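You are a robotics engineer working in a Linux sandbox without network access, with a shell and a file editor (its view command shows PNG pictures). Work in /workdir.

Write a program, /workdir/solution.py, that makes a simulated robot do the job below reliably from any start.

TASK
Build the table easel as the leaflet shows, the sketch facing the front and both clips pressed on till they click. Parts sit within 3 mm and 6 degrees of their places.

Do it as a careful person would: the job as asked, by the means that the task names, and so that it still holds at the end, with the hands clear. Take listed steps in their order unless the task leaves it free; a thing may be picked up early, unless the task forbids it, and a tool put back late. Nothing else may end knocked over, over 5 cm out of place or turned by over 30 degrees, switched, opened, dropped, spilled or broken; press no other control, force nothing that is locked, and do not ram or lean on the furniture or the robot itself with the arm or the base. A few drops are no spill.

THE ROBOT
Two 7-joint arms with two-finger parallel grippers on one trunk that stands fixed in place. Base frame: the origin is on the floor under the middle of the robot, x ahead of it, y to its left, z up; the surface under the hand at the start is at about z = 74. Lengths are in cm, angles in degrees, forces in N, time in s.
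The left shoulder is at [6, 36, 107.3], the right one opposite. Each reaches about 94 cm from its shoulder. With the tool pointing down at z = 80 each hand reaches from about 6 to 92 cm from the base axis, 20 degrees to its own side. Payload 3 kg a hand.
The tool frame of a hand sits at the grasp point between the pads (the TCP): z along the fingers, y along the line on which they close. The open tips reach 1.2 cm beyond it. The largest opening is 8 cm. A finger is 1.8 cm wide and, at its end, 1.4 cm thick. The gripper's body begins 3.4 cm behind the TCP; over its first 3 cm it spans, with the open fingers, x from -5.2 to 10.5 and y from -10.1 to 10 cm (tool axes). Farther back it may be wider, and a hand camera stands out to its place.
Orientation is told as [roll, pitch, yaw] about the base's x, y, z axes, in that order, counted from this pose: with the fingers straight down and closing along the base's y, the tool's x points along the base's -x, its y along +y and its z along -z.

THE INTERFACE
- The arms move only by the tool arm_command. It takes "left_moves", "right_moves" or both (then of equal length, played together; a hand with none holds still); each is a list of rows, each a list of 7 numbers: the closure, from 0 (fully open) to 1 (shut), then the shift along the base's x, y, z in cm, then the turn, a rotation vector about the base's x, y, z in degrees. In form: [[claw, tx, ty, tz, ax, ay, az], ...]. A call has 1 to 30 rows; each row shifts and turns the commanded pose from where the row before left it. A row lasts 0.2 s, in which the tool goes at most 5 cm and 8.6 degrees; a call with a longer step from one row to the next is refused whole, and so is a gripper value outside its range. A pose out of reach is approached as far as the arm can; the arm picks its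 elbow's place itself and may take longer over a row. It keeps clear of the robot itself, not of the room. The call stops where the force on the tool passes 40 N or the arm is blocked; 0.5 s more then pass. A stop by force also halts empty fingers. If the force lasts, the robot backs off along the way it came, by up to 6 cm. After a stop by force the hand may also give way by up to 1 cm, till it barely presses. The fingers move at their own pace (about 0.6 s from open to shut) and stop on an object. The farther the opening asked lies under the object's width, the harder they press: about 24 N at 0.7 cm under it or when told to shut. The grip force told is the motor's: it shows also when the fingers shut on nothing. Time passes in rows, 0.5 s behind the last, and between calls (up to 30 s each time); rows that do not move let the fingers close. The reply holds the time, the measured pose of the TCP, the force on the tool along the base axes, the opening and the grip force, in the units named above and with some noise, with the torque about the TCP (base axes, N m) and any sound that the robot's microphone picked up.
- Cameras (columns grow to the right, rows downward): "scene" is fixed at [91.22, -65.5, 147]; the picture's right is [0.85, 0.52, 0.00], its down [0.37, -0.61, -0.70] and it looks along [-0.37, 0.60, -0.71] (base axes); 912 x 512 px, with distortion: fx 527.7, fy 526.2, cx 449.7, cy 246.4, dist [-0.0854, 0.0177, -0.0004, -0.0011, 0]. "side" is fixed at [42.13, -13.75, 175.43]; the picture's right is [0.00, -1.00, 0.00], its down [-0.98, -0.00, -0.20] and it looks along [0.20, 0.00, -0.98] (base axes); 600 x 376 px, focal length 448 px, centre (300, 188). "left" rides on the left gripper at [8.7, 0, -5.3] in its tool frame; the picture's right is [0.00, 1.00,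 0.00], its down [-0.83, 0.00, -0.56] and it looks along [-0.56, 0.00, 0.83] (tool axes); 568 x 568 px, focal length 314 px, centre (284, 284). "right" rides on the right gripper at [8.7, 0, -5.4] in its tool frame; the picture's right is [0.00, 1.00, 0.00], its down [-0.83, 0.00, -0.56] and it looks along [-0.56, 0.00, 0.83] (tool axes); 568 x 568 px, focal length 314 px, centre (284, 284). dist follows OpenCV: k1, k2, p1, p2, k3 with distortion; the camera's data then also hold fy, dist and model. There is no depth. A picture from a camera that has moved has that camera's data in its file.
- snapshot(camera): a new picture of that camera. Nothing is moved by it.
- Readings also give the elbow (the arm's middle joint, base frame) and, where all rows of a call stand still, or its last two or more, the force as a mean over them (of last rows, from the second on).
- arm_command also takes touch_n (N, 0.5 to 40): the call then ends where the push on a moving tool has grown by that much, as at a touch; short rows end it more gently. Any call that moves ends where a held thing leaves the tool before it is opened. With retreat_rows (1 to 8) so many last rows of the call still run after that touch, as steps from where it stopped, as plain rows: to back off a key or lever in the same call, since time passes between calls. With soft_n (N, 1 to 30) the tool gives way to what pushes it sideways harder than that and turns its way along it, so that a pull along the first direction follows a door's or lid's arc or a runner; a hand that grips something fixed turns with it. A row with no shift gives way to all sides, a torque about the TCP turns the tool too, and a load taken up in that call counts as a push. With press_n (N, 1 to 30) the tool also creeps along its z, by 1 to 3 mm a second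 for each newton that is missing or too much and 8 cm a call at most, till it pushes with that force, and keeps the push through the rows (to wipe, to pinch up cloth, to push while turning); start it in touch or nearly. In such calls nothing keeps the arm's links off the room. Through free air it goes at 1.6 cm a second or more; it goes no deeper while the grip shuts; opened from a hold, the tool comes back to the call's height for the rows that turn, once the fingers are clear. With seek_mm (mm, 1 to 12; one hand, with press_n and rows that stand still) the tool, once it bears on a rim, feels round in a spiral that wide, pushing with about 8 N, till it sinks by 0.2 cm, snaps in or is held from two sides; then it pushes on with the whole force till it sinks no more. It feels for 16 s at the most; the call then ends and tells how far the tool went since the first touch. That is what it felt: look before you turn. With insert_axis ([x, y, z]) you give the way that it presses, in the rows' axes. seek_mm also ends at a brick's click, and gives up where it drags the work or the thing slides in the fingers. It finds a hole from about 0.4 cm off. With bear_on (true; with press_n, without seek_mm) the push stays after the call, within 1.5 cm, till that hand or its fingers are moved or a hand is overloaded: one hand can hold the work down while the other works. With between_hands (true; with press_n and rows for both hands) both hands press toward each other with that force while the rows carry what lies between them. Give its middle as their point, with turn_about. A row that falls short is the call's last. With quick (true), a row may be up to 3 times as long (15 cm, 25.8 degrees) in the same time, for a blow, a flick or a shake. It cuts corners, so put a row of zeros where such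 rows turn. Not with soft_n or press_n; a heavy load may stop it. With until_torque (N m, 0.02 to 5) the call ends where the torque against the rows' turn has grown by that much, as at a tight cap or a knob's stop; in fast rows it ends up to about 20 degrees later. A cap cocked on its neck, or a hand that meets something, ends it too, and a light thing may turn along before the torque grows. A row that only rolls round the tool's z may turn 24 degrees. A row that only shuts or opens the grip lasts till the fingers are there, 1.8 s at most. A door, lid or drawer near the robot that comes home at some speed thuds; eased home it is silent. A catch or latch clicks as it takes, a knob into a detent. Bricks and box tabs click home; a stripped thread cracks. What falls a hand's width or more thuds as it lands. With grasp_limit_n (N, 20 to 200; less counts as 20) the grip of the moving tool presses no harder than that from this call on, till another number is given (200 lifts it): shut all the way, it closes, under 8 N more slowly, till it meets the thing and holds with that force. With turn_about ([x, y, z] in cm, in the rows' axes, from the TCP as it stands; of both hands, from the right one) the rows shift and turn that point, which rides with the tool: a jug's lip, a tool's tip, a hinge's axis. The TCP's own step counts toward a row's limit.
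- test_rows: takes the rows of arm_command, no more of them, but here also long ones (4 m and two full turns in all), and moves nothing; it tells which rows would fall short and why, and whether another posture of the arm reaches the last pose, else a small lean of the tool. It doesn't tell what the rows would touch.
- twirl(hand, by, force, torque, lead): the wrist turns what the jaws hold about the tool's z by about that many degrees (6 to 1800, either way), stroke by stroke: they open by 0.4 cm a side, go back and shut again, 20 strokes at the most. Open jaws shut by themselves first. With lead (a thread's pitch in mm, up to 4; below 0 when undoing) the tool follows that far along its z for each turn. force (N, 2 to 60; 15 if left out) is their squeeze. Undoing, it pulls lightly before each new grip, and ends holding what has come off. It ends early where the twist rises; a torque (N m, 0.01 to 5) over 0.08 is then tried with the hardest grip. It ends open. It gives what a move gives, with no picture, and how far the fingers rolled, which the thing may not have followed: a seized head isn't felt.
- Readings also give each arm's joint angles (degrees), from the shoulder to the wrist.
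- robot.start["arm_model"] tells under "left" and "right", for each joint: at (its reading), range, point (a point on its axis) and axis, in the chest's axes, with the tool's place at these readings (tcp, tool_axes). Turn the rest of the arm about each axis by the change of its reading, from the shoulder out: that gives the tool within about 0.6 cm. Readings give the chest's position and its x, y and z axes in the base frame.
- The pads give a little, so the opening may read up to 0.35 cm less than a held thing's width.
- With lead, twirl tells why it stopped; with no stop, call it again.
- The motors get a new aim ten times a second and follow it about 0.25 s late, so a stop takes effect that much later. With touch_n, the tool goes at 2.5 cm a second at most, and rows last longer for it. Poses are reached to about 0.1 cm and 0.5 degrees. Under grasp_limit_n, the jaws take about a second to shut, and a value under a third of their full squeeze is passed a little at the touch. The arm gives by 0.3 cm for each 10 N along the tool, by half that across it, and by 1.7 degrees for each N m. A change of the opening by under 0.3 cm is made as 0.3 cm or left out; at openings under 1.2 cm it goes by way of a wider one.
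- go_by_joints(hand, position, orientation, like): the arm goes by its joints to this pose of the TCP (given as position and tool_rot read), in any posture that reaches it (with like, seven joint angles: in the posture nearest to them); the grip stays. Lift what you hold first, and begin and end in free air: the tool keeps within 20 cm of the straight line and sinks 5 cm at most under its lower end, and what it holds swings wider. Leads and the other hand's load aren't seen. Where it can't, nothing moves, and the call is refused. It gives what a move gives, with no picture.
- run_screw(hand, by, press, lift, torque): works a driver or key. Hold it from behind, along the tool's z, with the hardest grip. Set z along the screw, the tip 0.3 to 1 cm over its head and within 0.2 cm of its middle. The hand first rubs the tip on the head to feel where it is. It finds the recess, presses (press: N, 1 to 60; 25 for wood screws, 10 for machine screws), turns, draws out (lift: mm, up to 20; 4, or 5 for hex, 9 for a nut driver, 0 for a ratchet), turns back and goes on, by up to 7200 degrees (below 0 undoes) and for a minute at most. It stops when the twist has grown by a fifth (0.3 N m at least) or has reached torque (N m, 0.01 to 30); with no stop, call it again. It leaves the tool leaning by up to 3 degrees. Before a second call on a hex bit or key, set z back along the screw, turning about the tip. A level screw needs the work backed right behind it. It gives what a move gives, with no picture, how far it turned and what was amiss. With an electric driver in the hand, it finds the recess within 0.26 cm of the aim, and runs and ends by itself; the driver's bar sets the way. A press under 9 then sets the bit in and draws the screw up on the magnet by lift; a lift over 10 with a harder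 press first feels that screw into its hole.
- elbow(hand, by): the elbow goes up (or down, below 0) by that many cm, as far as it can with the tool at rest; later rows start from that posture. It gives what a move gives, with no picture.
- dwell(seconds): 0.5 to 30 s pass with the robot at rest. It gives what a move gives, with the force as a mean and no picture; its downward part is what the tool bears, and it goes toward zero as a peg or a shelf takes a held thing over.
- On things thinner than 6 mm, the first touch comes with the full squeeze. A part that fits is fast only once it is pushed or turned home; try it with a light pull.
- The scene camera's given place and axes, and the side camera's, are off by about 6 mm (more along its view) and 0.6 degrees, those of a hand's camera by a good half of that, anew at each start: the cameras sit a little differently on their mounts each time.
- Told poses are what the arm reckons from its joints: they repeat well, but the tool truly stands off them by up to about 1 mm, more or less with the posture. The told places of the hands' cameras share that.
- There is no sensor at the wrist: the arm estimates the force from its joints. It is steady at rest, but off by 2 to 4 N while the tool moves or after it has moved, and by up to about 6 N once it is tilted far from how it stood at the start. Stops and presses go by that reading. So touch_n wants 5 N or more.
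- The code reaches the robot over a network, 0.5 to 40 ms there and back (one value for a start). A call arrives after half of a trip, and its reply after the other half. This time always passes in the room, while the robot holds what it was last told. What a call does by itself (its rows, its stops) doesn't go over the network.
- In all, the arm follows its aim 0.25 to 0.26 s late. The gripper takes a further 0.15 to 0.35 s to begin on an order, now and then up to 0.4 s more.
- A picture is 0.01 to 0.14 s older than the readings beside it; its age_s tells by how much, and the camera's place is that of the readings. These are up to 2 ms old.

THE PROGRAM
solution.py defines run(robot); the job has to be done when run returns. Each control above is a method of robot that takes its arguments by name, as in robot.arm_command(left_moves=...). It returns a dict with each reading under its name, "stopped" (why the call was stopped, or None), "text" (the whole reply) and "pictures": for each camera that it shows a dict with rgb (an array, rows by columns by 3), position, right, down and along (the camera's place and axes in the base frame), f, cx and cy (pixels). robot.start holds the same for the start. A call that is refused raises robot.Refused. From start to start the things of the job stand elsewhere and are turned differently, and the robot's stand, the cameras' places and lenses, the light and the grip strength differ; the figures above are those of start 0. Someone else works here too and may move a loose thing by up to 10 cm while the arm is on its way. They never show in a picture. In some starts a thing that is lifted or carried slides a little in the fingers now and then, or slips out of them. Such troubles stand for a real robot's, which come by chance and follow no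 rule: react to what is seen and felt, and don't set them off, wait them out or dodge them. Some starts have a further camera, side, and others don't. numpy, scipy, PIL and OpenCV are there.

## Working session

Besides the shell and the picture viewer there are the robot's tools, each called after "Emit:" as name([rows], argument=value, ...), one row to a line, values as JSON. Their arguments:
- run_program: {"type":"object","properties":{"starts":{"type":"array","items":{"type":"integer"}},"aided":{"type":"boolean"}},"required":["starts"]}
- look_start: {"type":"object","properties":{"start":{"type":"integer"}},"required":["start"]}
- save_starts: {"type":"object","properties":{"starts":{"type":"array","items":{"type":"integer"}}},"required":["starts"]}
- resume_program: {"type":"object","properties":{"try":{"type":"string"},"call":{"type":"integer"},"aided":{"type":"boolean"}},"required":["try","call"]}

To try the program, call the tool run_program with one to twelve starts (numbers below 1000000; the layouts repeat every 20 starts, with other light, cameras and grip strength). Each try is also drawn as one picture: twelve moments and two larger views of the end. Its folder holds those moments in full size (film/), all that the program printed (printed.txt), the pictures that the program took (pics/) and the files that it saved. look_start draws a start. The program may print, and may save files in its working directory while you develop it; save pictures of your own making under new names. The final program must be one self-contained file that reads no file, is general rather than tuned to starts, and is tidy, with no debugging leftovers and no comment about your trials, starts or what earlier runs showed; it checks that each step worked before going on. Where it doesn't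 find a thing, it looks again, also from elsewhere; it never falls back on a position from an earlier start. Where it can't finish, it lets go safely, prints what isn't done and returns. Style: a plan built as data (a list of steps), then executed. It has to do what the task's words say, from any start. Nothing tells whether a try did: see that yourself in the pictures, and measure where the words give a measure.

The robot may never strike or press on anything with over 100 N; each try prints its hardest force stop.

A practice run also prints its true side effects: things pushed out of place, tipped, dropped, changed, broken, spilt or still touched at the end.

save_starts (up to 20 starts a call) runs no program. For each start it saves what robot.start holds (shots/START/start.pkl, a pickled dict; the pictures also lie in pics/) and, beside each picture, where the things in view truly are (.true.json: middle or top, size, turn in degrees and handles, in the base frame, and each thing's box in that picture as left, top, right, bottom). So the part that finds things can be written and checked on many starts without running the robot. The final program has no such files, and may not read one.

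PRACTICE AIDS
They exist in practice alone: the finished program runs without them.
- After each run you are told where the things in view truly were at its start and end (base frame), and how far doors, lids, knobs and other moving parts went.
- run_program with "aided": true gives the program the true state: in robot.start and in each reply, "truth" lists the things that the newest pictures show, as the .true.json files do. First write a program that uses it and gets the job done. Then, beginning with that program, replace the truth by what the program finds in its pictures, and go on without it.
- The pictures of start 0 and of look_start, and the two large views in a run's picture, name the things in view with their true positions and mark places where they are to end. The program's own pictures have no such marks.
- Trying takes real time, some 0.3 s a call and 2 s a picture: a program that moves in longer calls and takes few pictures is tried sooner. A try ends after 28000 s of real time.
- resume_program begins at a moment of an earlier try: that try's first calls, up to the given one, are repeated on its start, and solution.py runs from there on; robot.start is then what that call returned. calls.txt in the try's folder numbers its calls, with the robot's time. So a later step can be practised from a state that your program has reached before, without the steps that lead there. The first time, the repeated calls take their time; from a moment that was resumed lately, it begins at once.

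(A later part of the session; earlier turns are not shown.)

Emit:
run_program(starts=[155,157,167,168,170,171,172,176,179,180,181,182], aided=true)

```text
start 155: the program ran to its end; ended at 1146 s after 697 calls; force stops 0; side effects: none; picture: runs/051_start155/film.png
truly, at the start (base frame, cm): easel base middle [61.8, 3.3, 75.0], turned 96.0 degrees; easel side middle [69.0, 30.2, 82.1], turned -90.0 degrees; easel side middle [69.0, 22.2, 82.1], turned -90.0 degrees; cross rail middle [44.8, 27.1, 75.4], turned 54.0 degrees; cross rail middle [45.6, 7.6, 75.4], turned 61.0 degrees; pencil ledge middle [48.9, -19.7, 75.1], turned -167.0 degrees; drawing board middle [71.6, -29.2, 82.2], turned -85.0 degrees; stump cup middle [79.0, -14.8, 77.0], turned 41.0 degrees; board clip middle [64.1, -25.7, 77.9], turned -85.0 degrees; board clip middle [64.8, -33.7, 77.9], turned -85.0 degrees; board holder middle [67.6, -29.5, 76.0], turned -85.0 degrees; slotted rack middle [64.0, 26.2, 74.9], turned -90.0 degrees; brown mailer left inner wall middle [54.6, -51.6, 74.1], turned to 0.0 degrees (shut 90.0, open 0.0); eraser pack middle [72.0, -47.0, 74.9], turned -83.0 degrees; brown mailer left wall top middle [54.6, -54.5, 74.1], turned to 0.0 degrees (shut 90.0, open 0.0); brown mailer left outer wall middle [54.6, -57.5, 74.1], turned to -0.0 degrees (shut 90.0, open 0.0)
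truly, at the end (base frame, cm): easel base middle [61.8, 3.3, 75.0], turned 96.0 degrees; easel side middle [62.7, -5.1, 82.3], turned 96.0 degrees; easel side middle [62.4, -17.8, 76.0], turned 89.0 degrees; cross rail middle [44.8, 27.1, 75.4], turned 54.0 degrees; cross rail middle [45.6, 7.6, 75.4], turned 61.0 degrees; pencil ledge middle [48.9, -19.7, 75.1], turned -167.0 degrees; drawing board middle [71.6, -29.2, 82.2], turned -85.0 degrees; stump cup middle [79.0, -14.8, 77.0], turned 41.0 degrees; board clip middle [64.1, -25.7, 77.9], turned -85.0 degrees; board clip middle [64.8, -33.7, 77.9], turned -85.0 degrees; slotted rack middle [64.0, 26.2, 74.9], turned -90.0 degrees
truly, parts that move: brown mailer left inner wall turns from 90 (shut) to 0 (open) degrees: 0 at the start, 0 to 0 on the way, 0 at the end; brown mailer left wall top turns from 90 (shut) to 0 (open) degrees: 0 at the start, 0 to 0 on the way, 0 at the end; brown mailer left outer wall turns from 90 (shut) to 0 (open) degrees: -0 at the start, -0 to -0 on the way, -0 at the end; brown mailer left front ear turns from 90 (shut) to 0 (open) degrees: -0 at the start, -0 to -0 on the way, -0 at the end; brown mailer front wall turns from 90 (shut) to 0 (open) degrees: 0 at the start, 0 to 0 on the way, 0 at the end; brown mailer left back ear turns from 90 (shut) to 0 (open) degrees: 0 at the start, 0 to 0 on the way, 0 at the end
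Not done: right side, low rail, top rail, ledge, board, left clip, right clip, cup.

start 157: the program ran to its end; ended at 656 s after 529 calls; force stops 0; side effects: none; picture: runs/051_start157/film.png
truly, at the start (base frame, cm): easel base middle [63.1, 0.3, 75.0], turned -87.0 degrees; easel side middle [68.9, 29.2, 82.1], turned -89.0 degrees; easel side middle [69.1, 21.2, 82.1], turned -89.0 degrees; cross rail middle [45.7, 22.6, 75.4], turned -99.0 degrees; cross rail middle [54.0, 24.8, 76.2], turned -89.0 degrees; pencil ledge middle [41.5, -1.2, 75.1], turned 96.0 degrees; drawing board middle [66.2, -26.7, 82.2], turned -86.0 degrees; stump cup middle [48.6, -0.9, 77.0], turned -173.0 degrees; board clip middle [58.7, -23.2, 77.9], turned -86.0 degrees; board clip middle [59.3, -31.2, 77.9], turned -86.0 degrees; board holder middle [62.2, -26.9, 76.0], turned -86.0 degrees; slotted rack middle [64.0, 25.0, 74.9], turned -89.0 degrees; eraser pack middle [72.0, -47.0, 74.9], turned -83.0 degrees; brown mailer left inner wall middle [54.6, -51.6, 74.1], turned to 0.0 degrees (shut 90.0, open 0.0); brown mailer left wall top middle [54.6, -54.5, 74.1], turned to 0.0 degrees (shut 90.0, open 0.0); brown mailer left back ear middle [63.0, -57.9, 74.1], turned to 0.0 degrees (shut 90.0, open 0.0)
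truly, at the end (base frame, cm): easel base middle [63.1, 0.3, 75.0], turned -87.0 degrees; easel side middle [62.5, 8.8, 82.3], turned -87.0 degrees; easel side middle [63.2, -3.2, 82.3], turned -87.0 degrees; cross rail middle [67.7, 3.0, 78.0], turned -87.0 degrees; cross rail middle [65.1, 2.9, 88.4], turned -87.0 degrees; pencil ledge middle [58.9, 2.6, 78.9], turned -87.0 degrees; drawing board middle [62.3, 2.7, 86.8], turned -87.0 degrees; stump cup middle [66.6, -8.7, 77.8], turned -87.0 degrees; board clip middle [64.4, 8.4, 93.5], turned 94.0 degrees; board clip middle [65.0, -2.6, 93.5], turned -87.0 degrees; board holder middle [62.4, -26.9, 76.0], turned -86.0 degrees; slotted rack middle [64.0, 25.0, 74.9], turned -89.0 degrees
truly, parts that move: brown mailer left inner wall turns from 90 (shut) to 0 (open) degrees: 0 at the start, 0 to 0 on the way, 0 at the end; brown mailer left wall top turns from 90 (shut) to 0 (open) degrees: 0 at the start, 0 to 0 on the way, 0 at the end; brown mailer left back ear turns from 90 (shut) to 0 (open) degrees: 0 at the start, 0 to 0 on the way, 0 at the end; brown mailer left outer wall turns from 90 (shut) to 0 (open) degrees: -0 at the start, -0 to -0 on the way, -0 at the end; brown mailer left front ear turns from 90 (shut) to 0 (open) degrees: -0 at the start, -0 to -0 on the way, -0 at the end; brown mailer front wall turns from 90 (shut) to 0 (open) degrees: 0 at the start, 0 to 0 on the way, 0 at the end
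The easel is built.

start 167: the program ran to its end; ended at 639 s after 473 calls; force stops 0; side effects: none; picture: runs/051_start167/film.png
truly, at the start (base frame, cm): easel base middle [49.0, 7.0, 75.0], turned -15.0 degrees; easel side middle [49.7, 34.5, 82.1], turned -91.0 degrees; easel side middle [49.5, 26.5, 82.1], turned -91.0 degrees; cross rail middle [39.6, 30.8, 76.2], turned -91.0 degrees; cross rail middle [27.6, 25.1, 75.4], turned -86.0 degrees; pencil ledge middle [29.3, 5.0, 75.1], turned -91.0 degrees; drawing board middle [57.4, -15.2, 82.2], turned -62.0 degrees; stump cup middle [29.2, -12.8, 77.0], turned 65.0 degrees; board clip middle [49.2, -15.1, 77.9], turned -62.0 degrees; board clip middle [53.0, -22.2, 77.9], turned -62.0 degrees; board holder middle [53.9, -17.1, 76.0], turned -62.0 degrees; slotted rack middle [44.6, 30.7, 74.9], turned -91.0 degrees; eraser pack middle [57.0, -42.0, 74.9], turned -83.0 degrees; easel leaflet middle [76.7, 3.6, 87.3], turned -87.0 degrees; brown mailer left inner wall middle [39.6, -46.6, 74.1], turned to 0.0 degrees (shut 90.0, open 0.0)
truly, at the end (base frame, cm): easel base middle [49.0, 6.9, 75.0], turned -15.0 degrees; easel side middle [40.8, 9.1, 82.3], turned -15.0 degrees; easel side middle [52.4, 6.0, 82.3], turned -15.0 degrees; cross rail middle [47.9, 12.2, 78.0], turned 165.0 degrees; cross rail middle [47.2, 9.7, 88.4], turned 165.0 degrees; pencil ledge middle [45.6, 3.7, 78.9], turned -15.0 degrees; drawing board middle [46.5, 7.0, 86.8], turned -15.0 degrees; stump cup middle [58.7, 7.5, 77.8], turned 166.0 degrees; board clip middle [41.8, 10.7, 93.5], turned -15.0 degrees; board clip middle [52.4, 7.9, 93.5], turned 165.0 degrees; slotted rack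 middle [44.6, 30.7, 74.9], turned -91.0 degrees; board holder middle [53.9, -17.1, 76.0], turned -62.0 degrees; eraser pack middle [57.0, -42.0, 74.9], turned -83.0 degrees; brown mailer left inner wall middle [39.6, -46.6, 74.1], turned to 0.0 degrees (shut 90.0, open 0.0)
truly, parts that move: brown mailer left inner wall turns from 90 (shut) to 0 (open) degrees: 0 at the start, 0 to 0 on the way, 0 at the end; brown mailer left wall top turns from 90 (shut) to 0 (open) degrees: 0 at the start, 0 to 0 on the way, 0 at the end; brown mailer left back ear turns from 90 (shut) to 0 (open) degrees: 0 at the start, 0 to 0 on the way, 0 at the end; brown mailer left outer wall turns from 90 (shut) to 0 (open) degrees: -0 at the start, -0 to -0 on the way, -0 at the end; brown mailer left front ear turns from 90 (shut) to 0 (open) degrees: -0 at the start, -0 to -0 on the way, -0 at the end; brown mailer front wall turns from 90 (shut) to 0 (open) degrees: 0 at the start, 0 to 0 on the way, 0 at the end; brown mailer left lid wing turns from 90 (shut) to 0 (open) degrees: 0 at the start, 0 to 0 on the way, 0 at the end; brown mailer lid turns from 90 (shut) to 0 (open) degrees: -0 at the start, -0 to -0 on the way, -0 at the end
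The easel is built.

start 168: the program ran to its end; ended at 646 s after 488 calls; force stops 0; side effects: none; picture: runs/051_start168/film.png
truly, at the start (base frame, cm): easel base middle [65.8, 4.4, 75.0], turned 45.0 degrees; easel side middle [76.4, 34.7, 82.1], turned -90.0 degrees; easel side middle [76.4, 26.7, 82.1], turned -90.0 degrees; cross rail middle [53.7, 33.1, 75.4], turned -66.0 degrees; cross rail middle [61.4, 30.6, 76.2], turned -90.0 degrees; pencil ledge middle [47.5, -9.4, 75.1], turned -87.0 degrees; drawing board middle [81.4, -21.1, 82.2], turned -80.0 degrees; stump cup middle [63.3, -33.1, 77.0], turned 39.0 degrees; board clip middle [73.6, -18.4, 77.9], turned -80.0 degrees; board clip middle [75.0, -26.2, 77.9], turned -80.0 degrees; board holder middle [77.5, -21.8, 76.0], turned -80.0 degrees; slotted rack middle [71.4, 30.7, 74.9], turned -90.0 degrees; brown mailer left inner wall middle [59.6, -46.6, 74.1], turned to 0.0 degrees (shut 90.0, open 0.0); eraser pack middle [77.0, -42.0, 74.9], turned -83.0 degrees; brown mailer left wall top middle [59.6, -49.5, 74.1], turned to 0.0 degrees (shut 90.0, open 0.0); easel leaflet middle [96.4, 1.7, 87.3], turned -91.0 degrees
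truly, at the end (base frame, cm): easel base middle [65.8, 4.4, 75.0], turned 45.0 degrees; easel side middle [68.3, 6.8, 82.3], turned 45.0 degrees; easel side middle [59.8, -1.7, 82.3], turned 45.0 degrees; cross rail middle [60.7, 5.9, 78.0], turned 45.0 degrees; cross rail middle [62.5, 4.1, 88.4], turned 45.0 degrees; pencil ledge middle [66.9, -0.3, 78.9], turned 45.0 degrees; drawing board middle [64.6, 2.2, 86.8], turned 45.0 degrees; stump cup middle [70.2, 13.0, 77.8], turned -45.0 degrees; board clip middle [66.7, 7.8, 93.5], turned 45.0 degrees; board clip middle [59.0, 0.0, 93.5], turned 45.0 degrees
truly, parts that move: brown mailer left inner wall turns from 90 (shut) to 0 (open) degrees: 0 at the start, 0 to 0 on the way, 0 at the end; brown mailer left wall top turns from 90 (shut) to 0 (open) degrees: 0 at the start, 0 to 0 on the way, 0 at the end; brown mailer left outer wall turns from 90 (shut) to 0 (open) degrees: -0 at the start, -0 to -0 on the way, -0 at the end; brown mailer left front ear turns from 90 (shut) to 0 (open) degrees: -0 at the start, -0 to -0 on the way, -0 at the end; brown mailer front wall turns from 90 (shut) to 0 (open) degrees: 0 at the start, 0 to 0 on the way, 0 at the end; brown mailer left lid wing turns from 90 (shut) to 0 (open) degrees: 0 at the start, 0 to 0 on the way, 0 at the end; brown mailer left back ear turns from 90 (shut) to 0 (open) degrees: 0 at the start, 0 to 0 on the way, 0 at the end
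The easel is built.

start 170: the program ran to its end; ended at 791 s after 574 calls; force stops 0; side effects: none; picture: runs/051_start170/film.png
truly, at the start (base frame, cm): easel base middle [49.1, 9.9, 75.0], turned 114.0 degrees; easel side middle [54.3, 38.6, 82.1], turned -90.0 degrees; easel side middle [54.3, 30.6, 82.1], turned -90.0 degrees; cross rail middle [29.2, 22.0, 75.4], turned 71.0 degrees; cross rail middle [39.3, 34.5, 76.2], turned -90.0 degrees; pencil ledge middle [32.5, 2.5, 75.1], turned -92.0 degrees; drawing board middle [47.7, -19.5, 82.2], turned -91.0 degrees; stump cup middle [33.4, -11.1, 77.0], turned 67.0 degrees; board clip middle [40.6, -15.3, 77.9], turned -91.0 degrees; board clip middle [40.3, -23.3, 77.9], turned -91.0 degrees; easel leaflet middle [75.4, -2.0, 87.3], turned -83.0 degrees; slotted rack middle [49.3, 34.6, 74.9], turned -90.0 degrees; board holder middle [43.6, -19.4, 76.0], turned -91.0 degrees; eraser pack middle [57.0, -37.0, 74.9], turned -83.0 degrees; brown mailer left lid wing middle [56.6, -49.4, 74.1], turned to 0.0 degrees (shut 90.0, open 0.0); brown mailer left back ear middle [48.0, -47.9, 74.1], turned to 0.0 degrees (shut 90.0, open 0.0)
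truly, at the end (base frame, cm): easel base middle [49.1, 10.0, 75.0], turned 114.0 degrees; easel side middle [47.8, 13.2, 82.3], turned 114.0 degrees; easel side middle [52.6, 2.2, 82.3], turned 114.0 degrees; cross rail middle [45.8, 5.8, 78.0], turned 114.0 degrees; cross rail middle [48.2, 6.8, 88.4], turned -66.0 degrees; pencil ledge middle [53.9, 9.3, 78.9], turned 114.0 degrees; drawing board middle [50.8, 7.9, 86.8], turned 114.0 degrees; stump cup middle [42.7, 17.2, 77.8], turned 114.0 degrees; board clip middle [46.3, 11.9, 93.5], turned -66.0 degrees; board clip middle [50.8, 1.9, 93.5], turned 114.0 degrees; board holder middle [43.6, -19.4, 76.0], turned -91.0 degrees; slotted rack middle [49.3, 34.6, 74.9], turned -90.0 degrees; eraser pack middle [57.0, -37.0, 74.9], turned -83.0 degrees; brown mailer left inner wall middle [39.6, -41.6, 74.1], turned to 0.0 degrees (shut 90.0, open 0.0); brown mailer left wall top middle [39.6, -44.5, 74.1], turned to 0.0 degrees (shut 90.0, open 0.0)
truly, parts that move: brown mailer left lid wing turns from 90 (shut) to 0 (open) degrees: 0 at the start, 0 to 0 on the way, 0 at the end; brown mailer left back ear turns from 90 (shut) to 0 (open) degrees: 0 at the start, 0 to 0 on the way, 0 at the end; brown mailer left inner wall turns from 90 (shut) to 0 (open) degrees: 0 at the start, 0 to 0 on the way, 0 at the end; brown mailer left outer wall turns from 90 (shut) to 0 (open) degrees: -0 at the start, -0 to -0 on the way, -0 at the end; brown mailer left wall top turns from 90 (shut) to 0 (open) degrees: 0 at the start, 0 to 0 on the way, 0 at the end; brown mailer front wall turns from 90 (shut) to 0 (open) degrees: 0 at the start, 0 to 0 on the way, 0 at the end; brown mailer left front ear turns from 90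 (shut) to 0 (open) degrees: -0 at the start, -0 to -0 on the way, -0 at the end; brown mailer back wall turns from 90 (shut) to 0 (open) degrees: -0 at the start, -0 to -0 on the way, -0 at the end
The easel is built.

start 171: the program ran to its end; ended at 625 s after 486 calls; force stops 0; side effects: none; picture: runs/051_start171/film.png
truly, at the start (base frame, cm): easel base middle [55.3, -3.9, 75.0], turned -99.0 degrees; easel side middle [72.5, 33.5, 82.1], turned -90.0 degrees; easel side middle [72.5, 25.5, 82.1], turned -90.0 degrees; cross rail middle [49.8, 22.1, 75.4], turned 94.0 degrees; cross rail middle [57.5, 29.5, 76.2], turned -90.0 degrees; pencil ledge middle [81.2, 7.0, 75.1], turned -53.0 degrees; drawing board middle [78.5, -13.7, 82.2], turned -78.0 degrees; stump cup middle [56.5, -27.7, 77.0], turned -168.0 degrees; board clip middle [70.6, -11.3, 77.9], turned -78.0 degrees; board clip middle [72.3, -19.1, 77.9], turned -78.0 degrees; slotted rack middle [67.5, 29.5, 74.9], turned -90.0 degrees; board holder middle [74.6, -14.5, 76.0], turned -78.0 degrees; brown mailer left inner wall middle [59.6, -46.6, 74.1], turned to 0.0 degrees (shut 90.0, open 0.0); brown mailer left wall top middle [59.6, -49.5, 74.1], turned to 0.0 degrees (shut 90.0, open 0.0); eraser pack middle [77.0, -42.0, 74.9], turned -83.0 degrees; brown mailer left outer wall middle [59.6, -52.5, 74.1], turned to -0.0 degrees (shut 90.0, open 0.0)
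truly, at the end (base frame, cm): easel base middle [55.3, -3.9, 75.0], turned -99.0 degrees; easel side middle [56.6, 4.5, 82.3], turned -99.0 degrees; easel side middle [54.7, -7.4, 82.3], turned -99.0 degrees; cross rail middle [60.4, -2.3, 78.0], turned 81.0 degrees; cross rail middle [57.8, -1.8, 88.4], turned -99.0 degrees; pencil ledge middle [51.7, -0.9, 78.9], turned -99.0 degrees; drawing board middle [55.0, -1.4, 86.8], turned -99.0 degrees; stump cup middle [56.8, -13.5, 77.8], turned 81.0 degrees; board clip middle [58.3, 3.6, 93.5], turned 81.0 degrees; board clip middle [56.5, -7.3, 93.5], turned -99.0 degrees
truly, parts that move: brown mailer left inner wall turns from 90 (shut) to 0 (open) degrees: 0 at the start, 0 to 0 on the way, 0 at the end; brown mailer left wall top turns from 90 (shut) to 0 (open) degrees: 0 at the start, 0 to 0 on the way, 0 at the end; brown mailer left outer wall turns from 90 (shut) to 0 (open) degrees: -0 at the start, -0 to -0 on the way, -0 at the end; brown mailer left front ear turns from 90 (shut) to 0 (open) degrees: -0 at the start, -0 to -0 on the way, -0 at the end; brown mailer front wall turns from 90 (shut) to 0 (open) degrees: 0 at the start, 0 to 0 on the way, 0 at the end; brown mailer left lid wing turns from 90 (shut) to 0 (open) degrees: 0 at the start, 0 to 0 on the way, 0 at the end; brown mailer left back ear turns from 90 (shut) to 0 (open) degrees: 0 at the start, 0 to 0 on the way, 0 at the end
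The easel is built.

start 172: the program ran to its end; ended at 637 s after 477 calls; force stops 0; side effects: none; picture: runs/051_start172/film.png
truly, at the start (base frame, cm): easel base middle [54.6, 3.5, 75.0], turned -92.0 degrees; easel side middle [66.7, 35.0, 82.1], turned -87.0 degrees; easel side middle [67.0, 27.0, 82.1], turned -87.0 degrees; cross rail middle [56.9, 30.6, 76.2], turned -87.0 degrees; cross rail middle [40.8, 10.6, 75.4], turned -111.0 degrees; pencil ledge middle [47.0, -16.2, 75.1], turned -27.0 degrees; drawing board middle [71.2, -25.5, 82.2], turned -110.0 degrees; stump cup middle [72.4, 5.6, 77.0], turned -140.0 degrees; board clip middle [65.8, -19.3, 77.9], turned -110.0 degrees; board clip middle [63.1, -26.8, 77.9], turned -110.0 degrees; slotted rack middle [61.9, 30.8, 74.9], turned -87.0 degrees; board holder middle [67.5, -24.1, 76.0], turned -110.0 degrees; eraser pack middle [67.0, -42.0, 74.9], turned -83.0 degrees; brown mailer left inner wall middle [49.6, -46.6, 74.1], turned to 0.0 degrees (shut 90.0, open 0.0); brown mailer left wall top middle [49.6, -49.5, 74.1], turned to 0.0 degrees (shut 90.0, open 0.0); brown mailer left back ear middle [58.0, -52.9, 74.1], turned to 0.0 degrees (shut 90.0, open 0.0)
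truly, at the end (base frame, cm): easel base middle [54.6, 3.5, 75.0], turned -91.0 degrees; easel side middle [54.8, 12.0, 82.3], turned -91.0 degrees; easel side middle [54.5, 0.0, 82.3], turned -92.0 degrees; cross rail middle [56.8, 5.9, 88.4], turned -92.0 degrees; cross rail middle [59.4, 5.8, 78.0], turned -92.0 degrees; pencil ledge middle [50.6, 6.1, 78.9], turned -92.0 degrees; drawing board middle [54.0, 6.1, 86.8], turned -92.0 degrees; stump cup middle [57.4, -5.7, 77.8], turned 179.0 degrees; board clip middle [56.6, 11.5, 93.5], turned -91.0 degrees; board clip middle [56.3, 0.5, 93.5], turned -91.0 degrees; slotted rack middle [61.9, 30.8, 74.9], turned -87.0 degrees; brown mailer left inner wall middle [49.6, -46.6, 74.1], turned to 0.0 degrees (shut 90.0, open 0.0)
truly, parts that move: brown mailer left inner wall turns from 90 (shut) to 0 (open) degrees: 0 at the start, 0 to 0 on the way, 0 at the end; brown mailer left wall top turns from 90 (shut) to 0 (open) degrees: 0 at the start, 0 to 0 on the way, 0 at the end; brown mailer left back ear turns from 90 (shut) to 0 (open) degrees: 0 at the start, 0 to 0 on the way, 0 at the end; brown mailer left front ear turns from 90 (shut) to 0 (open) degrees: -0 at the start, -0 to -0 on the way, -0 at the end; brown mailer front wall turns from 90 (shut) to 0 (open) degrees: 0 at the start, 0 to 0 on the way, 0 at the end; brown mailer left outer wall turns from 90 (shut) to 0 (open) degrees: -0 at the start, -0 to -0 on the way, -0 at the end; brown mailer left lid wing turns from 90 (shut) to 0 (open) degrees: 0 at the start, 0 to 0 on the way, 0 at the end
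The easel is built.

start 176: the program ran to its end; ended at 1207 s after 553 calls; force stops 0; side effects: ez rail0 on the floor; picture: runs/051_start176/film.png
truly, at the start (base frame, cm): easel base middle [56.5, 10.1, 75.0], turned -50.0 degrees; easel side middle [57.5, 38.5, 82.1], turned -90.0 degrees; easel side middle [57.5, 30.5, 82.1], turned -90.0 degrees; cross rail middle [59.7, 43.8, 75.4], turned -178.0 degrees; cross rail middle [35.8, 32.1, 75.4], turned 76.0 degrees; pencil ledge middle [34.9, 10.0, 75.1], turned -82.0 degrees; drawing board middle [65.5, -19.1, 82.2], turned -89.0 degrees; stump cup middle [49.9, -9.0, 77.0], turned -46.0 degrees; board clip middle [58.2, -15.2, 77.9], turned -89.0 degrees; board clip middle [58.4, -23.2, 77.9], turned -89.0 degrees; slotted rack middle [52.5, 34.5, 74.9], turned -90.0 degrees; board holder middle [61.5, -19.2, 76.0], turned -89.0 degrees; eraser pack middle [62.0, -37.0, 74.9], turned -83.0 degrees; brown mailer left inner wall middle [44.6, -41.6, 74.1], turned to 0.0 degrees (shut 90.0, open 0.0); brown mailer left wall top middle [44.6, -44.5, 74.1], turned to 0.0 degrees (shut 90.0, open 0.0); easel leaflet middle [86.0, 3.2, 87.3], turned -94.0 degrees
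truly, at the end (base frame, cm): easel base middle [56.5, 10.1, 75.0], turned -50.0 degrees; easel side middle [51.0, 16.5, 82.3], turned -50.0 degrees; easel side middle [58.8, 7.4, 82.3], turned -50.0 degrees; cross rail middle [47.3, 95.8, 0.4], turned 119.0 degrees; cross rail middle [58.5, 15.1, 78.0], turned 131.0 degrees; pencil ledge middle [34.9, 10.0, 75.1], turned -82.0 degrees; drawing board middle [65.5, -19.1, 82.2], turned -89.0 degrees; stump cup middle [49.9, -9.0, 77.0], turned -46.0 degrees; board clip middle [58.2, -15.2, 77.9], turned -89.0 degrees; board clip middle [58.4, -23.2, 77.9], turned -89.0 degrees; slotted rack middle [45.3, 37.1, 74.9], turned -72.0 degrees; brown mailer left inner wall middle [44.6, -41.6, 74.1], turned to 0.0 degrees (shut 90.0, open 0.0); board holder middle [61.5, -19.2, 76.0], turned -89.0 degrees; brown mailer left wall top middle [44.6, -44.5, 74.1], turned to 0.0 degrees (shut 90.0, open 0.0); eraser pack middle [62.0, -37.0, 74.9], turned -83.0 degrees; brown mailer left outer wall middle [44.6, -47.5, 74.1], turned to -0.0 degrees (shut 90.0, open 0.0)
truly, parts that move: brown mailer left inner wall turns from 90 (shut) to 0 (open) degrees: 0 at the start, 0 to 0 on the way, 0 at the end; brown mailer left wall top turns from 90 (shut) to 0 (open) degrees: 0 at the start, 0 to 0 on the way, 0 at the end; brown mailer left outer wall turns from 90 (shut) to 0 (open) degrees: -0 at the start, -0 to -0 on the way, -0 at the end; brown mailer left lid wing turns from 90 (shut) to 0 (open) degrees: 0 at the start, 0 to 0 on the way, 0 at the end; brown mailer left back ear turns from 90 (shut) to 0 (open) degrees: 0 at the start, 0 to 0 on the way, 0 at the end; brown mailer front wall turns from 90 (shut) to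 0 (open) degrees: 0 at the start, 0 to 0 on the way, 0 at the end; brown mailer left front ear turns from 90 (shut) to 0 (open) degrees: -0 at the start, -0 to -0 on the way, -0 at the end; brown mailer right front ear turns from 90 (shut) to 0 (open) degrees: -0 at the start, -0 to -0 on the way, -0 at the end
Not done: top rail, ledge, board, left clip, right clip, cup.

start 179: the program ran to its end; ended at 576 s after 464 calls; force stops 0; side effects: none; picture: runs/051_start179/film.png
truly, at the start (base frame, cm): easel base middle [46.7, -0.7, 75.0], turned -91.0 degrees; easel side middle [54.7, 27.2, 82.1], turned -91.0 degrees; easel side middle [54.5, 19.2, 82.1], turned -91.0 degrees; cross rail middle [44.6, 23.3, 76.2], turned -91.0 degrees; cross rail middle [33.2, 8.9, 75.4], turned -74.0 degrees; pencil ledge middle [36.0, -17.6, 75.1], turned -9.0 degrees; drawing board middle [60.1, -31.1, 82.2], turned -107.0 degrees; stump cup middle [29.5, -5.3, 77.0], turned -163.0 degrees; board clip middle [54.4, -25.1, 77.9], turned -107.0 degrees; board clip middle [52.0, -32.7, 77.9], turned -107.0 degrees; board holder middle [56.3, -29.9, 76.0], turned -107.0 degrees; eraser pack middle [57.0, -47.0, 74.9], turned -83.0 degrees; slotted rack middle [49.6, 23.3, 74.9], turned -91.0 degrees; brown mailer left inner wall middle [39.6, -51.6, 74.1], turned to 0.0 degrees (shut 90.0, open 0.0); brown mailer left back ear middle [48.0, -57.9, 74.1], turned to 0.0 degrees (shut 90.0, open 0.0); brown mailer left lid wing middle [56.7, -59.3, 74.1], turned to 0.0 degrees (shut 90.0, open 0.0)
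truly, at the end (base frame, cm): easel base middle [46.7, -0.7, 75.0], turned -91.0 degrees; easel side middle [46.8, 7.8, 82.3], turned -91.0 degrees; easel side middle [46.6, -4.2, 82.3], turned -91.0 degrees; cross rail middle [48.9, 1.8, 88.4], turned -91.0 degrees; cross rail middle [51.5, 1.7, 78.0], turned -91.0 degrees; pencil ledge middle [42.7, 1.8, 78.9], turned -91.0 degrees; drawing board middle [46.1, 1.8, 86.8], turned -91.0 degrees; stump cup middle [49.7, -9.9, 77.8], turned 179.0 degrees; board clip middle [48.6, 7.3, 93.5], turned -91.0 degrees; board clip middle [48.4, -3.7, 93.5], turned -91.0 degrees; slotted rack middle [49.6, 23.3, 74.9], turned -91.0 degrees; board holder middle [56.3, -29.9, 76.0], turned -107.0 degrees
truly, parts that move: brown mailer left inner wall turns from 90 (shut) to 0 (open) degrees: 0 at the start, 0 to 0 on the way, 0 at the end; brown mailer left back ear turns from 90 (shut) to 0 (open) degrees: 0 at the start, 0 to 0 on the way, 0 at the end; brown mailer left lid wing turns from 90 (shut) to 0 (open) degrees: 0 at the start, 0 to 0 on the way, 0 at the end; brown mailer left wall top turns from 90 (shut) to 0 (open) degrees: 0 at the start, 0 to 0 on the way, 0 at the end; brown mailer left outer wall turns from 90 (shut) to 0 (open) degrees: -0 at the start, -0 to -0 on the way, -0 at the end; brown mailer left front ear turns from 90 (shut) to 0 (open) degrees: -0 at the start, -0 to -0 on the way, -0 at the end
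The easel is built.

start 180: the program ran to its end; ended at 802 s after 571 calls; force stops 0; side effects: none; picture: runs/051_start180/film.png
truly, at the start (base frame, cm): easel base middle [58.1, -7.2, 75.0], turned -90.0 degrees; easel side middle [69.9, 24.7, 82.1], turned -85.0 degrees; easel side middle [70.6, 16.7, 82.1], turned -85.0 degrees; cross rail middle [46.0, 14.6, 75.4], turned -108.0 degrees; cross rail middle [65.1, 7.4, 75.4], turned 6.0 degrees; pencil ledge middle [46.8, -13.2, 75.1], turned 94.0 degrees; drawing board middle [72.6, -37.2, 82.2], turned -98.0 degrees; stump cup middle [53.0, -28.1, 77.0], turned 114.0 degrees; board clip middle [66.1, -32.3, 77.9], turned -98.0 degrees; board clip middle [64.9, -40.2, 77.9], turned -98.0 degrees; slotted rack middle [65.3, 20.2, 74.9], turned -85.0 degrees; board holder middle [68.7, -36.7, 76.0], turned -98.0 degrees; brown mailer left inner wall middle [54.6, -56.6, 74.1], turned to 0.0 degrees (shut 90.0, open 0.0); eraser pack middle [72.0, -52.0, 74.9], turned -83.0 degrees; brown mailer left wall top middle [54.6, -59.5, 74.1], turned to 0.0 degrees (shut 90.0, open 0.0)
truly, at the end (base frame, cm): easel base middle [58.1, -7.2, 75.0], turned -90.0 degrees; easel side middle [58.1, 1.3, 82.3], turned -90.0 degrees; easel side middle [58.0, -10.7, 82.3], turned -91.0 degrees; cross rail middle [62.8, -4.8, 78.0], turned -90.0 degrees; cross rail middle [60.2, -4.8, 88.4], turned 89.0 degrees; pencil ledge middle [54.1, -4.7, 78.9], turned -90.0 degrees; drawing board middle [57.4, -4.7, 86.8], turned -90.0 degrees; stump cup middle [61.0, -16.4, 77.8], turned 90.0 degrees; board clip middle [59.9, 0.8, 93.5], turned -91.0 degrees; board clip middle [59.8, -10.2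, 93.5], turned -91.0 degrees
truly, parts that move: brown mailer left inner wall turns from 90 (shut) to 0 (open) degrees: 0 at the start, 0 to 0 on the way, 0 at the end; brown mailer left wall top turns from 90 (shut) to 0 (open) degrees: 0 at the start, 0 to 0 on the way, 0 at the end; brown mailer left front ear turns from 90 (shut) to 0 (open) degrees: -0 at the start, -0 to -0 on the way, -0 at the end; brown mailer left outer wall turns from 90 (shut) to 0 (open) degrees: -0 at the start, -0 to -0 on the way, -0 at the end; brown mailer front wall turns from 90 (shut) to 0 (open) degrees: 0 at the start, 0 to 0 on the way, 0 at the end; brown mailer left back ear turns from 90 (shut) to 0 (open) degrees: 0 at the start, 0 to 0 on the way, 0 at the end; brown mailer left lid wing turns from 90 (shut) to 0 (open) degrees: 0 at the start, 0 to 0 on the way, 0 at the end
The easel is built.

start 181: the program ran to its end; ended at 593 s after 490 calls; force stops 0; side effects: none; picture: runs/051_start181/film.png
truly, at the start (base frame, cm): easel base middle [56.3, 0.7, 75.0], turned -90.0 degrees; easel side middle [57.5, 28.5, 82.1], turned -90.0 degrees; easel side middle [57.5, 20.5, 82.1], turned -90.0 degrees; cross rail middle [37.1, 21.6, 75.4], turned 85.0 degrees; cross rail middle [69.5, 25.5, 75.4], turned -86.0 degrees; pencil ledge middle [39.9, -0.1, 75.1], turned 124.0 degrees; drawing board middle [67.6, -26.3, 82.2], turned -83.0 degrees; stump cup middle [48.7, -21.2, 77.0], turned -60.0 degrees; board clip middle [60.0, -23.1, 77.9], turned -83.0 degrees; board clip middle [60.9, -31.1, 77.9], turned -83.0 degrees; board holder middle [63.6, -26.7, 76.0], turned -83.0 degrees; slotted rack middle [52.5, 24.5, 74.9], turned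 -90.0 degrees; eraser pack middle [62.0, -47.0, 74.9], turned -83.0 degrees; brown mailer left inner wall middle [44.6, -51.6, 74.1], turned to 0.0 degrees (shut 90.0, open 0.0); easel leaflet middle [83.1, 1.2, 87.3], turned -93.0 degrees; brown mailer left wall top middle [44.6, -54.5, 74.1], turned to 0.0 degrees (shut 90.0, open 0.0)
truly, at the end (base frame, cm): easel base middle [56.3, 0.7, 75.0], turned -90.0 degrees; easel side middle [56.1, 9.2, 82.3], turned -90.0 degrees; easel side middle [56.2, -2.8, 82.3], turned -89.0 degrees; cross rail middle [58.4, 3.2, 88.4], turned 91.0 degrees; cross rail middle [61.0, 3.2, 78.0], turned -90.0 degrees; pencil ledge middle [52.2, 3.1, 78.9], turned -90.0 degrees; drawing board middle [55.6, 3.1, 86.8], turned -90.0 degrees; stump cup middle [59.4, -8.5, 77.8], turned -90.0 degrees; board clip middle [58.0, 8.7, 93.5], turned -90.0 degrees; board clip middle [58.1, -2.3, 93.5], turned -89.0 degrees; slotted rack middle [52.5, 24.5, 74.9], turned -90.0 degrees; board holder middle [63.5, -26.7, 76.0], turned -83.0 degrees
truly, parts that move: brown mailer left inner wall turns from 90 (shut) to 0 (open) degrees: 0 at the start, 0 to 0 on the way, 0 at the end; brown mailer left wall top turns from 90 (shut) to 0 (open) degrees: 0 at the start, 0 to 0 on the way, 0 at the end; brown mailer left front ear turns from 90 (shut) to 0 (open) degrees: -0 at the start, -0 to -0 on the way, -0 at the end; brown mailer left outer wall turns from 90 (shut) to 0 (open) degrees: -0 at the start, -0 to -0 on the way, -0 at the end; brown mailer front wall turns from 90 (shut) to 0 (open) degrees: 0 at the start, 0 to 0 on the way, 0 at the end; brown mailer left lid wing turns from 90 (shut) to 0 (open) degrees: 0 at the start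, 0 to 0 on the way, 0 at the end; brown mailer left back ear turns from 90 (shut) to 0 (open) degrees: 0 at the start, 0 to 0 on the way, 0 at the end
The easel is built.

start 182: the program ran to its end; ended at 593 s after 472 calls; force stops 0; side effects: none; picture: runs/051_start182/film.png
truly, at the start (base frame, cm): easel base middle [67.9, 4.7, 75.0], turned -92.0 degrees; easel side middle [60.1, 34.1, 82.1], turned -94.0 degrees; easel side middle [59.7, 26.1, 82.1], turned -94.0 degrees; cross rail middle [43.4, 8.9, 75.4], turned -47.0 degrees; cross rail middle [54.1, 2.9, 75.4], turned -94.0 degrees; pencil ledge middle [45.7, -24.9, 75.1], turned -33.0 degrees; drawing board middle [67.4, -23.0, 82.2], turned -89.0 degrees; stump cup middle [86.6, -20.9, 77.0], turned -7.0 degrees; board clip middle [60.2, -19.1, 77.9], turned -89.0 degrees; board clip middle [60.3, -27.1, 77.9], turned -89.0 degrees; board holder middle [63.4, -23.1, 76.0], turned -89.0 degrees; slotted rack middle [54.9, 30.5, 74.9], turned -94.0 degrees; brown mailer left inner wall middle [49.6, -46.6, 74.1], turned to 0.0 degrees (shut 90.0, open 0.0); eraser pack middle [67.0, -42.0, 74.9], turned -83.0 degrees; brown mailer left wall top middle [49.6, -49.5, 74.1], turned to 0.0 degrees (shut 90.0, open 0.0); brown mailer left outer wall middle [49.6, -52.5, 74.1], turned to -0.0 degrees (shut 90.0, open 0.0)
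truly, at the end (base frame, cm): easel base middle [67.9, 4.7, 75.0], turned -92.0 degrees; easel side middle [68.1, 13.2, 82.3], turned -92.0 degrees; easel side middle [67.7, 1.2, 82.3], turned -92.0 degrees; cross rail middle [70.2, 7.1, 88.4], turned -92.0 degrees; cross rail middle [72.8, 7.0, 78.0], turned -92.0 degrees; pencil ledge middle [63.9, 7.3, 78.9], turned -92.0 degrees; drawing board middle [67.3, 7.1, 86.8], turned -92.0 degrees; stump cup middle [70.6, -4.6, 77.8], turned 89.0 degrees; board clip middle [69.9, 12.6, 93.5], turned -92.0 degrees; board clip middle [69.6, 1.6, 93.5], turned -92.0 degrees; slotted rack middle [54.9, 30.5, 74.9], turned -94.0 degrees; board holder middle [63.4, -23.1, 76.0], turned -89.0 degrees; brown mailer left inner wall middle [49.6, -46.6, 74.1], turned to 0.0 degrees (shut 90.0, open 0.0)
truly, parts that move: brown mailer left inner wall turns from 90 (shut) to 0 (open) degrees: 0 at the start, 0 to 0 on the way, 0 at the end; brown mailer left wall top turns from 90 (shut) to 0 (open) degrees: 0 at the start, 0 to 0 on the way, 0 at the end; brown mailer left outer wall turns from 90 (shut) to 0 (open) degrees: -0 at the start, -0 to -0 on the way, -0 at the end; brown mailer left front ear turns from 90 (shut) to 0 (open) degrees: -0 at the start, -0 to -0 on the way, -0 at the end; brown mailer front wall turns from 90 (shut) to 0 (open) degrees: 0 at the start, 0 to 0 on the way, 0 at the end; brown mailer left lid wing turns from 90 (shut) to 0 (open) degrees: 0 at the start, 0 to 0 on the way, 0 at the end; brown mailer left back ear turns from 90 (shut) to 0 (open) degrees: 0 at the start, 0 to 0 on the way, 0 at the end
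The easel is built.
```

```bash
cd /workdir; cat tmp/brief.sh; ls runs | tail -15; tail -5 tmp/mem.txt; wc -l src/*.py
```

```text
#!/bin/bash
# usage: brief.sh NNN
for d in /workdir/runs/$1_start*; do echo "--- $(basename $d)"; python3 - $d/log.txt <<'P'
import sys,re
out=[];cur=None
for l in open(sys.argv[1]):
    w=l.split()
    if len(w)<3 or not w[0].isdigit():
        if re.match(r'\S*(Error|Trouble|Refused)',l): out.append('EXC '+l.strip()[:150])
        continue
    if w[2]=='====': out.append('| '+w[0]+':'+''.join(x[0] for x in w[3:-1])+w[-1][:5])
    elif w[2]=='down': out.append('x' if w[4]=='True' else 'v')
    elif w[2]=='home': out.append('h'+l.split('[')[1].split(']')[0].replace(' ',','))
    elif w[2]=='pressed': out.append('p'+w[3]+w[4][0])
    elif w[2]=='refit': out.append('r')
    elif w[2]=='TROUBLE': out.append('!'+w[0]+'<'+' '.join(w[3:]).replace('stopped in row','row').replace('; the commanded pose is now the measured one','')[:60]+'>')
    elif w[2]=='heard': out.append('~'+' '.join(w[3:])[:30])
    elif w[2]=='PRINT' and w[3]!='Looking': out.append('** '+' '.join(w[3:]))
    elif w[2]=='real': out.append('END '+w[1]+' real '+w[3])
print(' '.join(out))
P
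done
050_start167
050_start168
050_start169
051_start155
051_start157
051_start167
051_start168
051_start170
051_start171
051_start172
051_start176
051_start179
051_start180
051_start181
051_start182
   191 src/a_geometry.py
    63 src/b_parts.py
   135 src/c_view.py
   285 src/d_fit.py
   234 src/e_find.py
   185 src/f_arm.py
   167 src/g_room.py
   409 src/h_grips.py
   342 src/i_bench.py
   484 src/j_work.py
    56 src/k_plan.py
  2551 totaltail: cannot open 'tmp/mem.txt' for reading: No such file or directory
```

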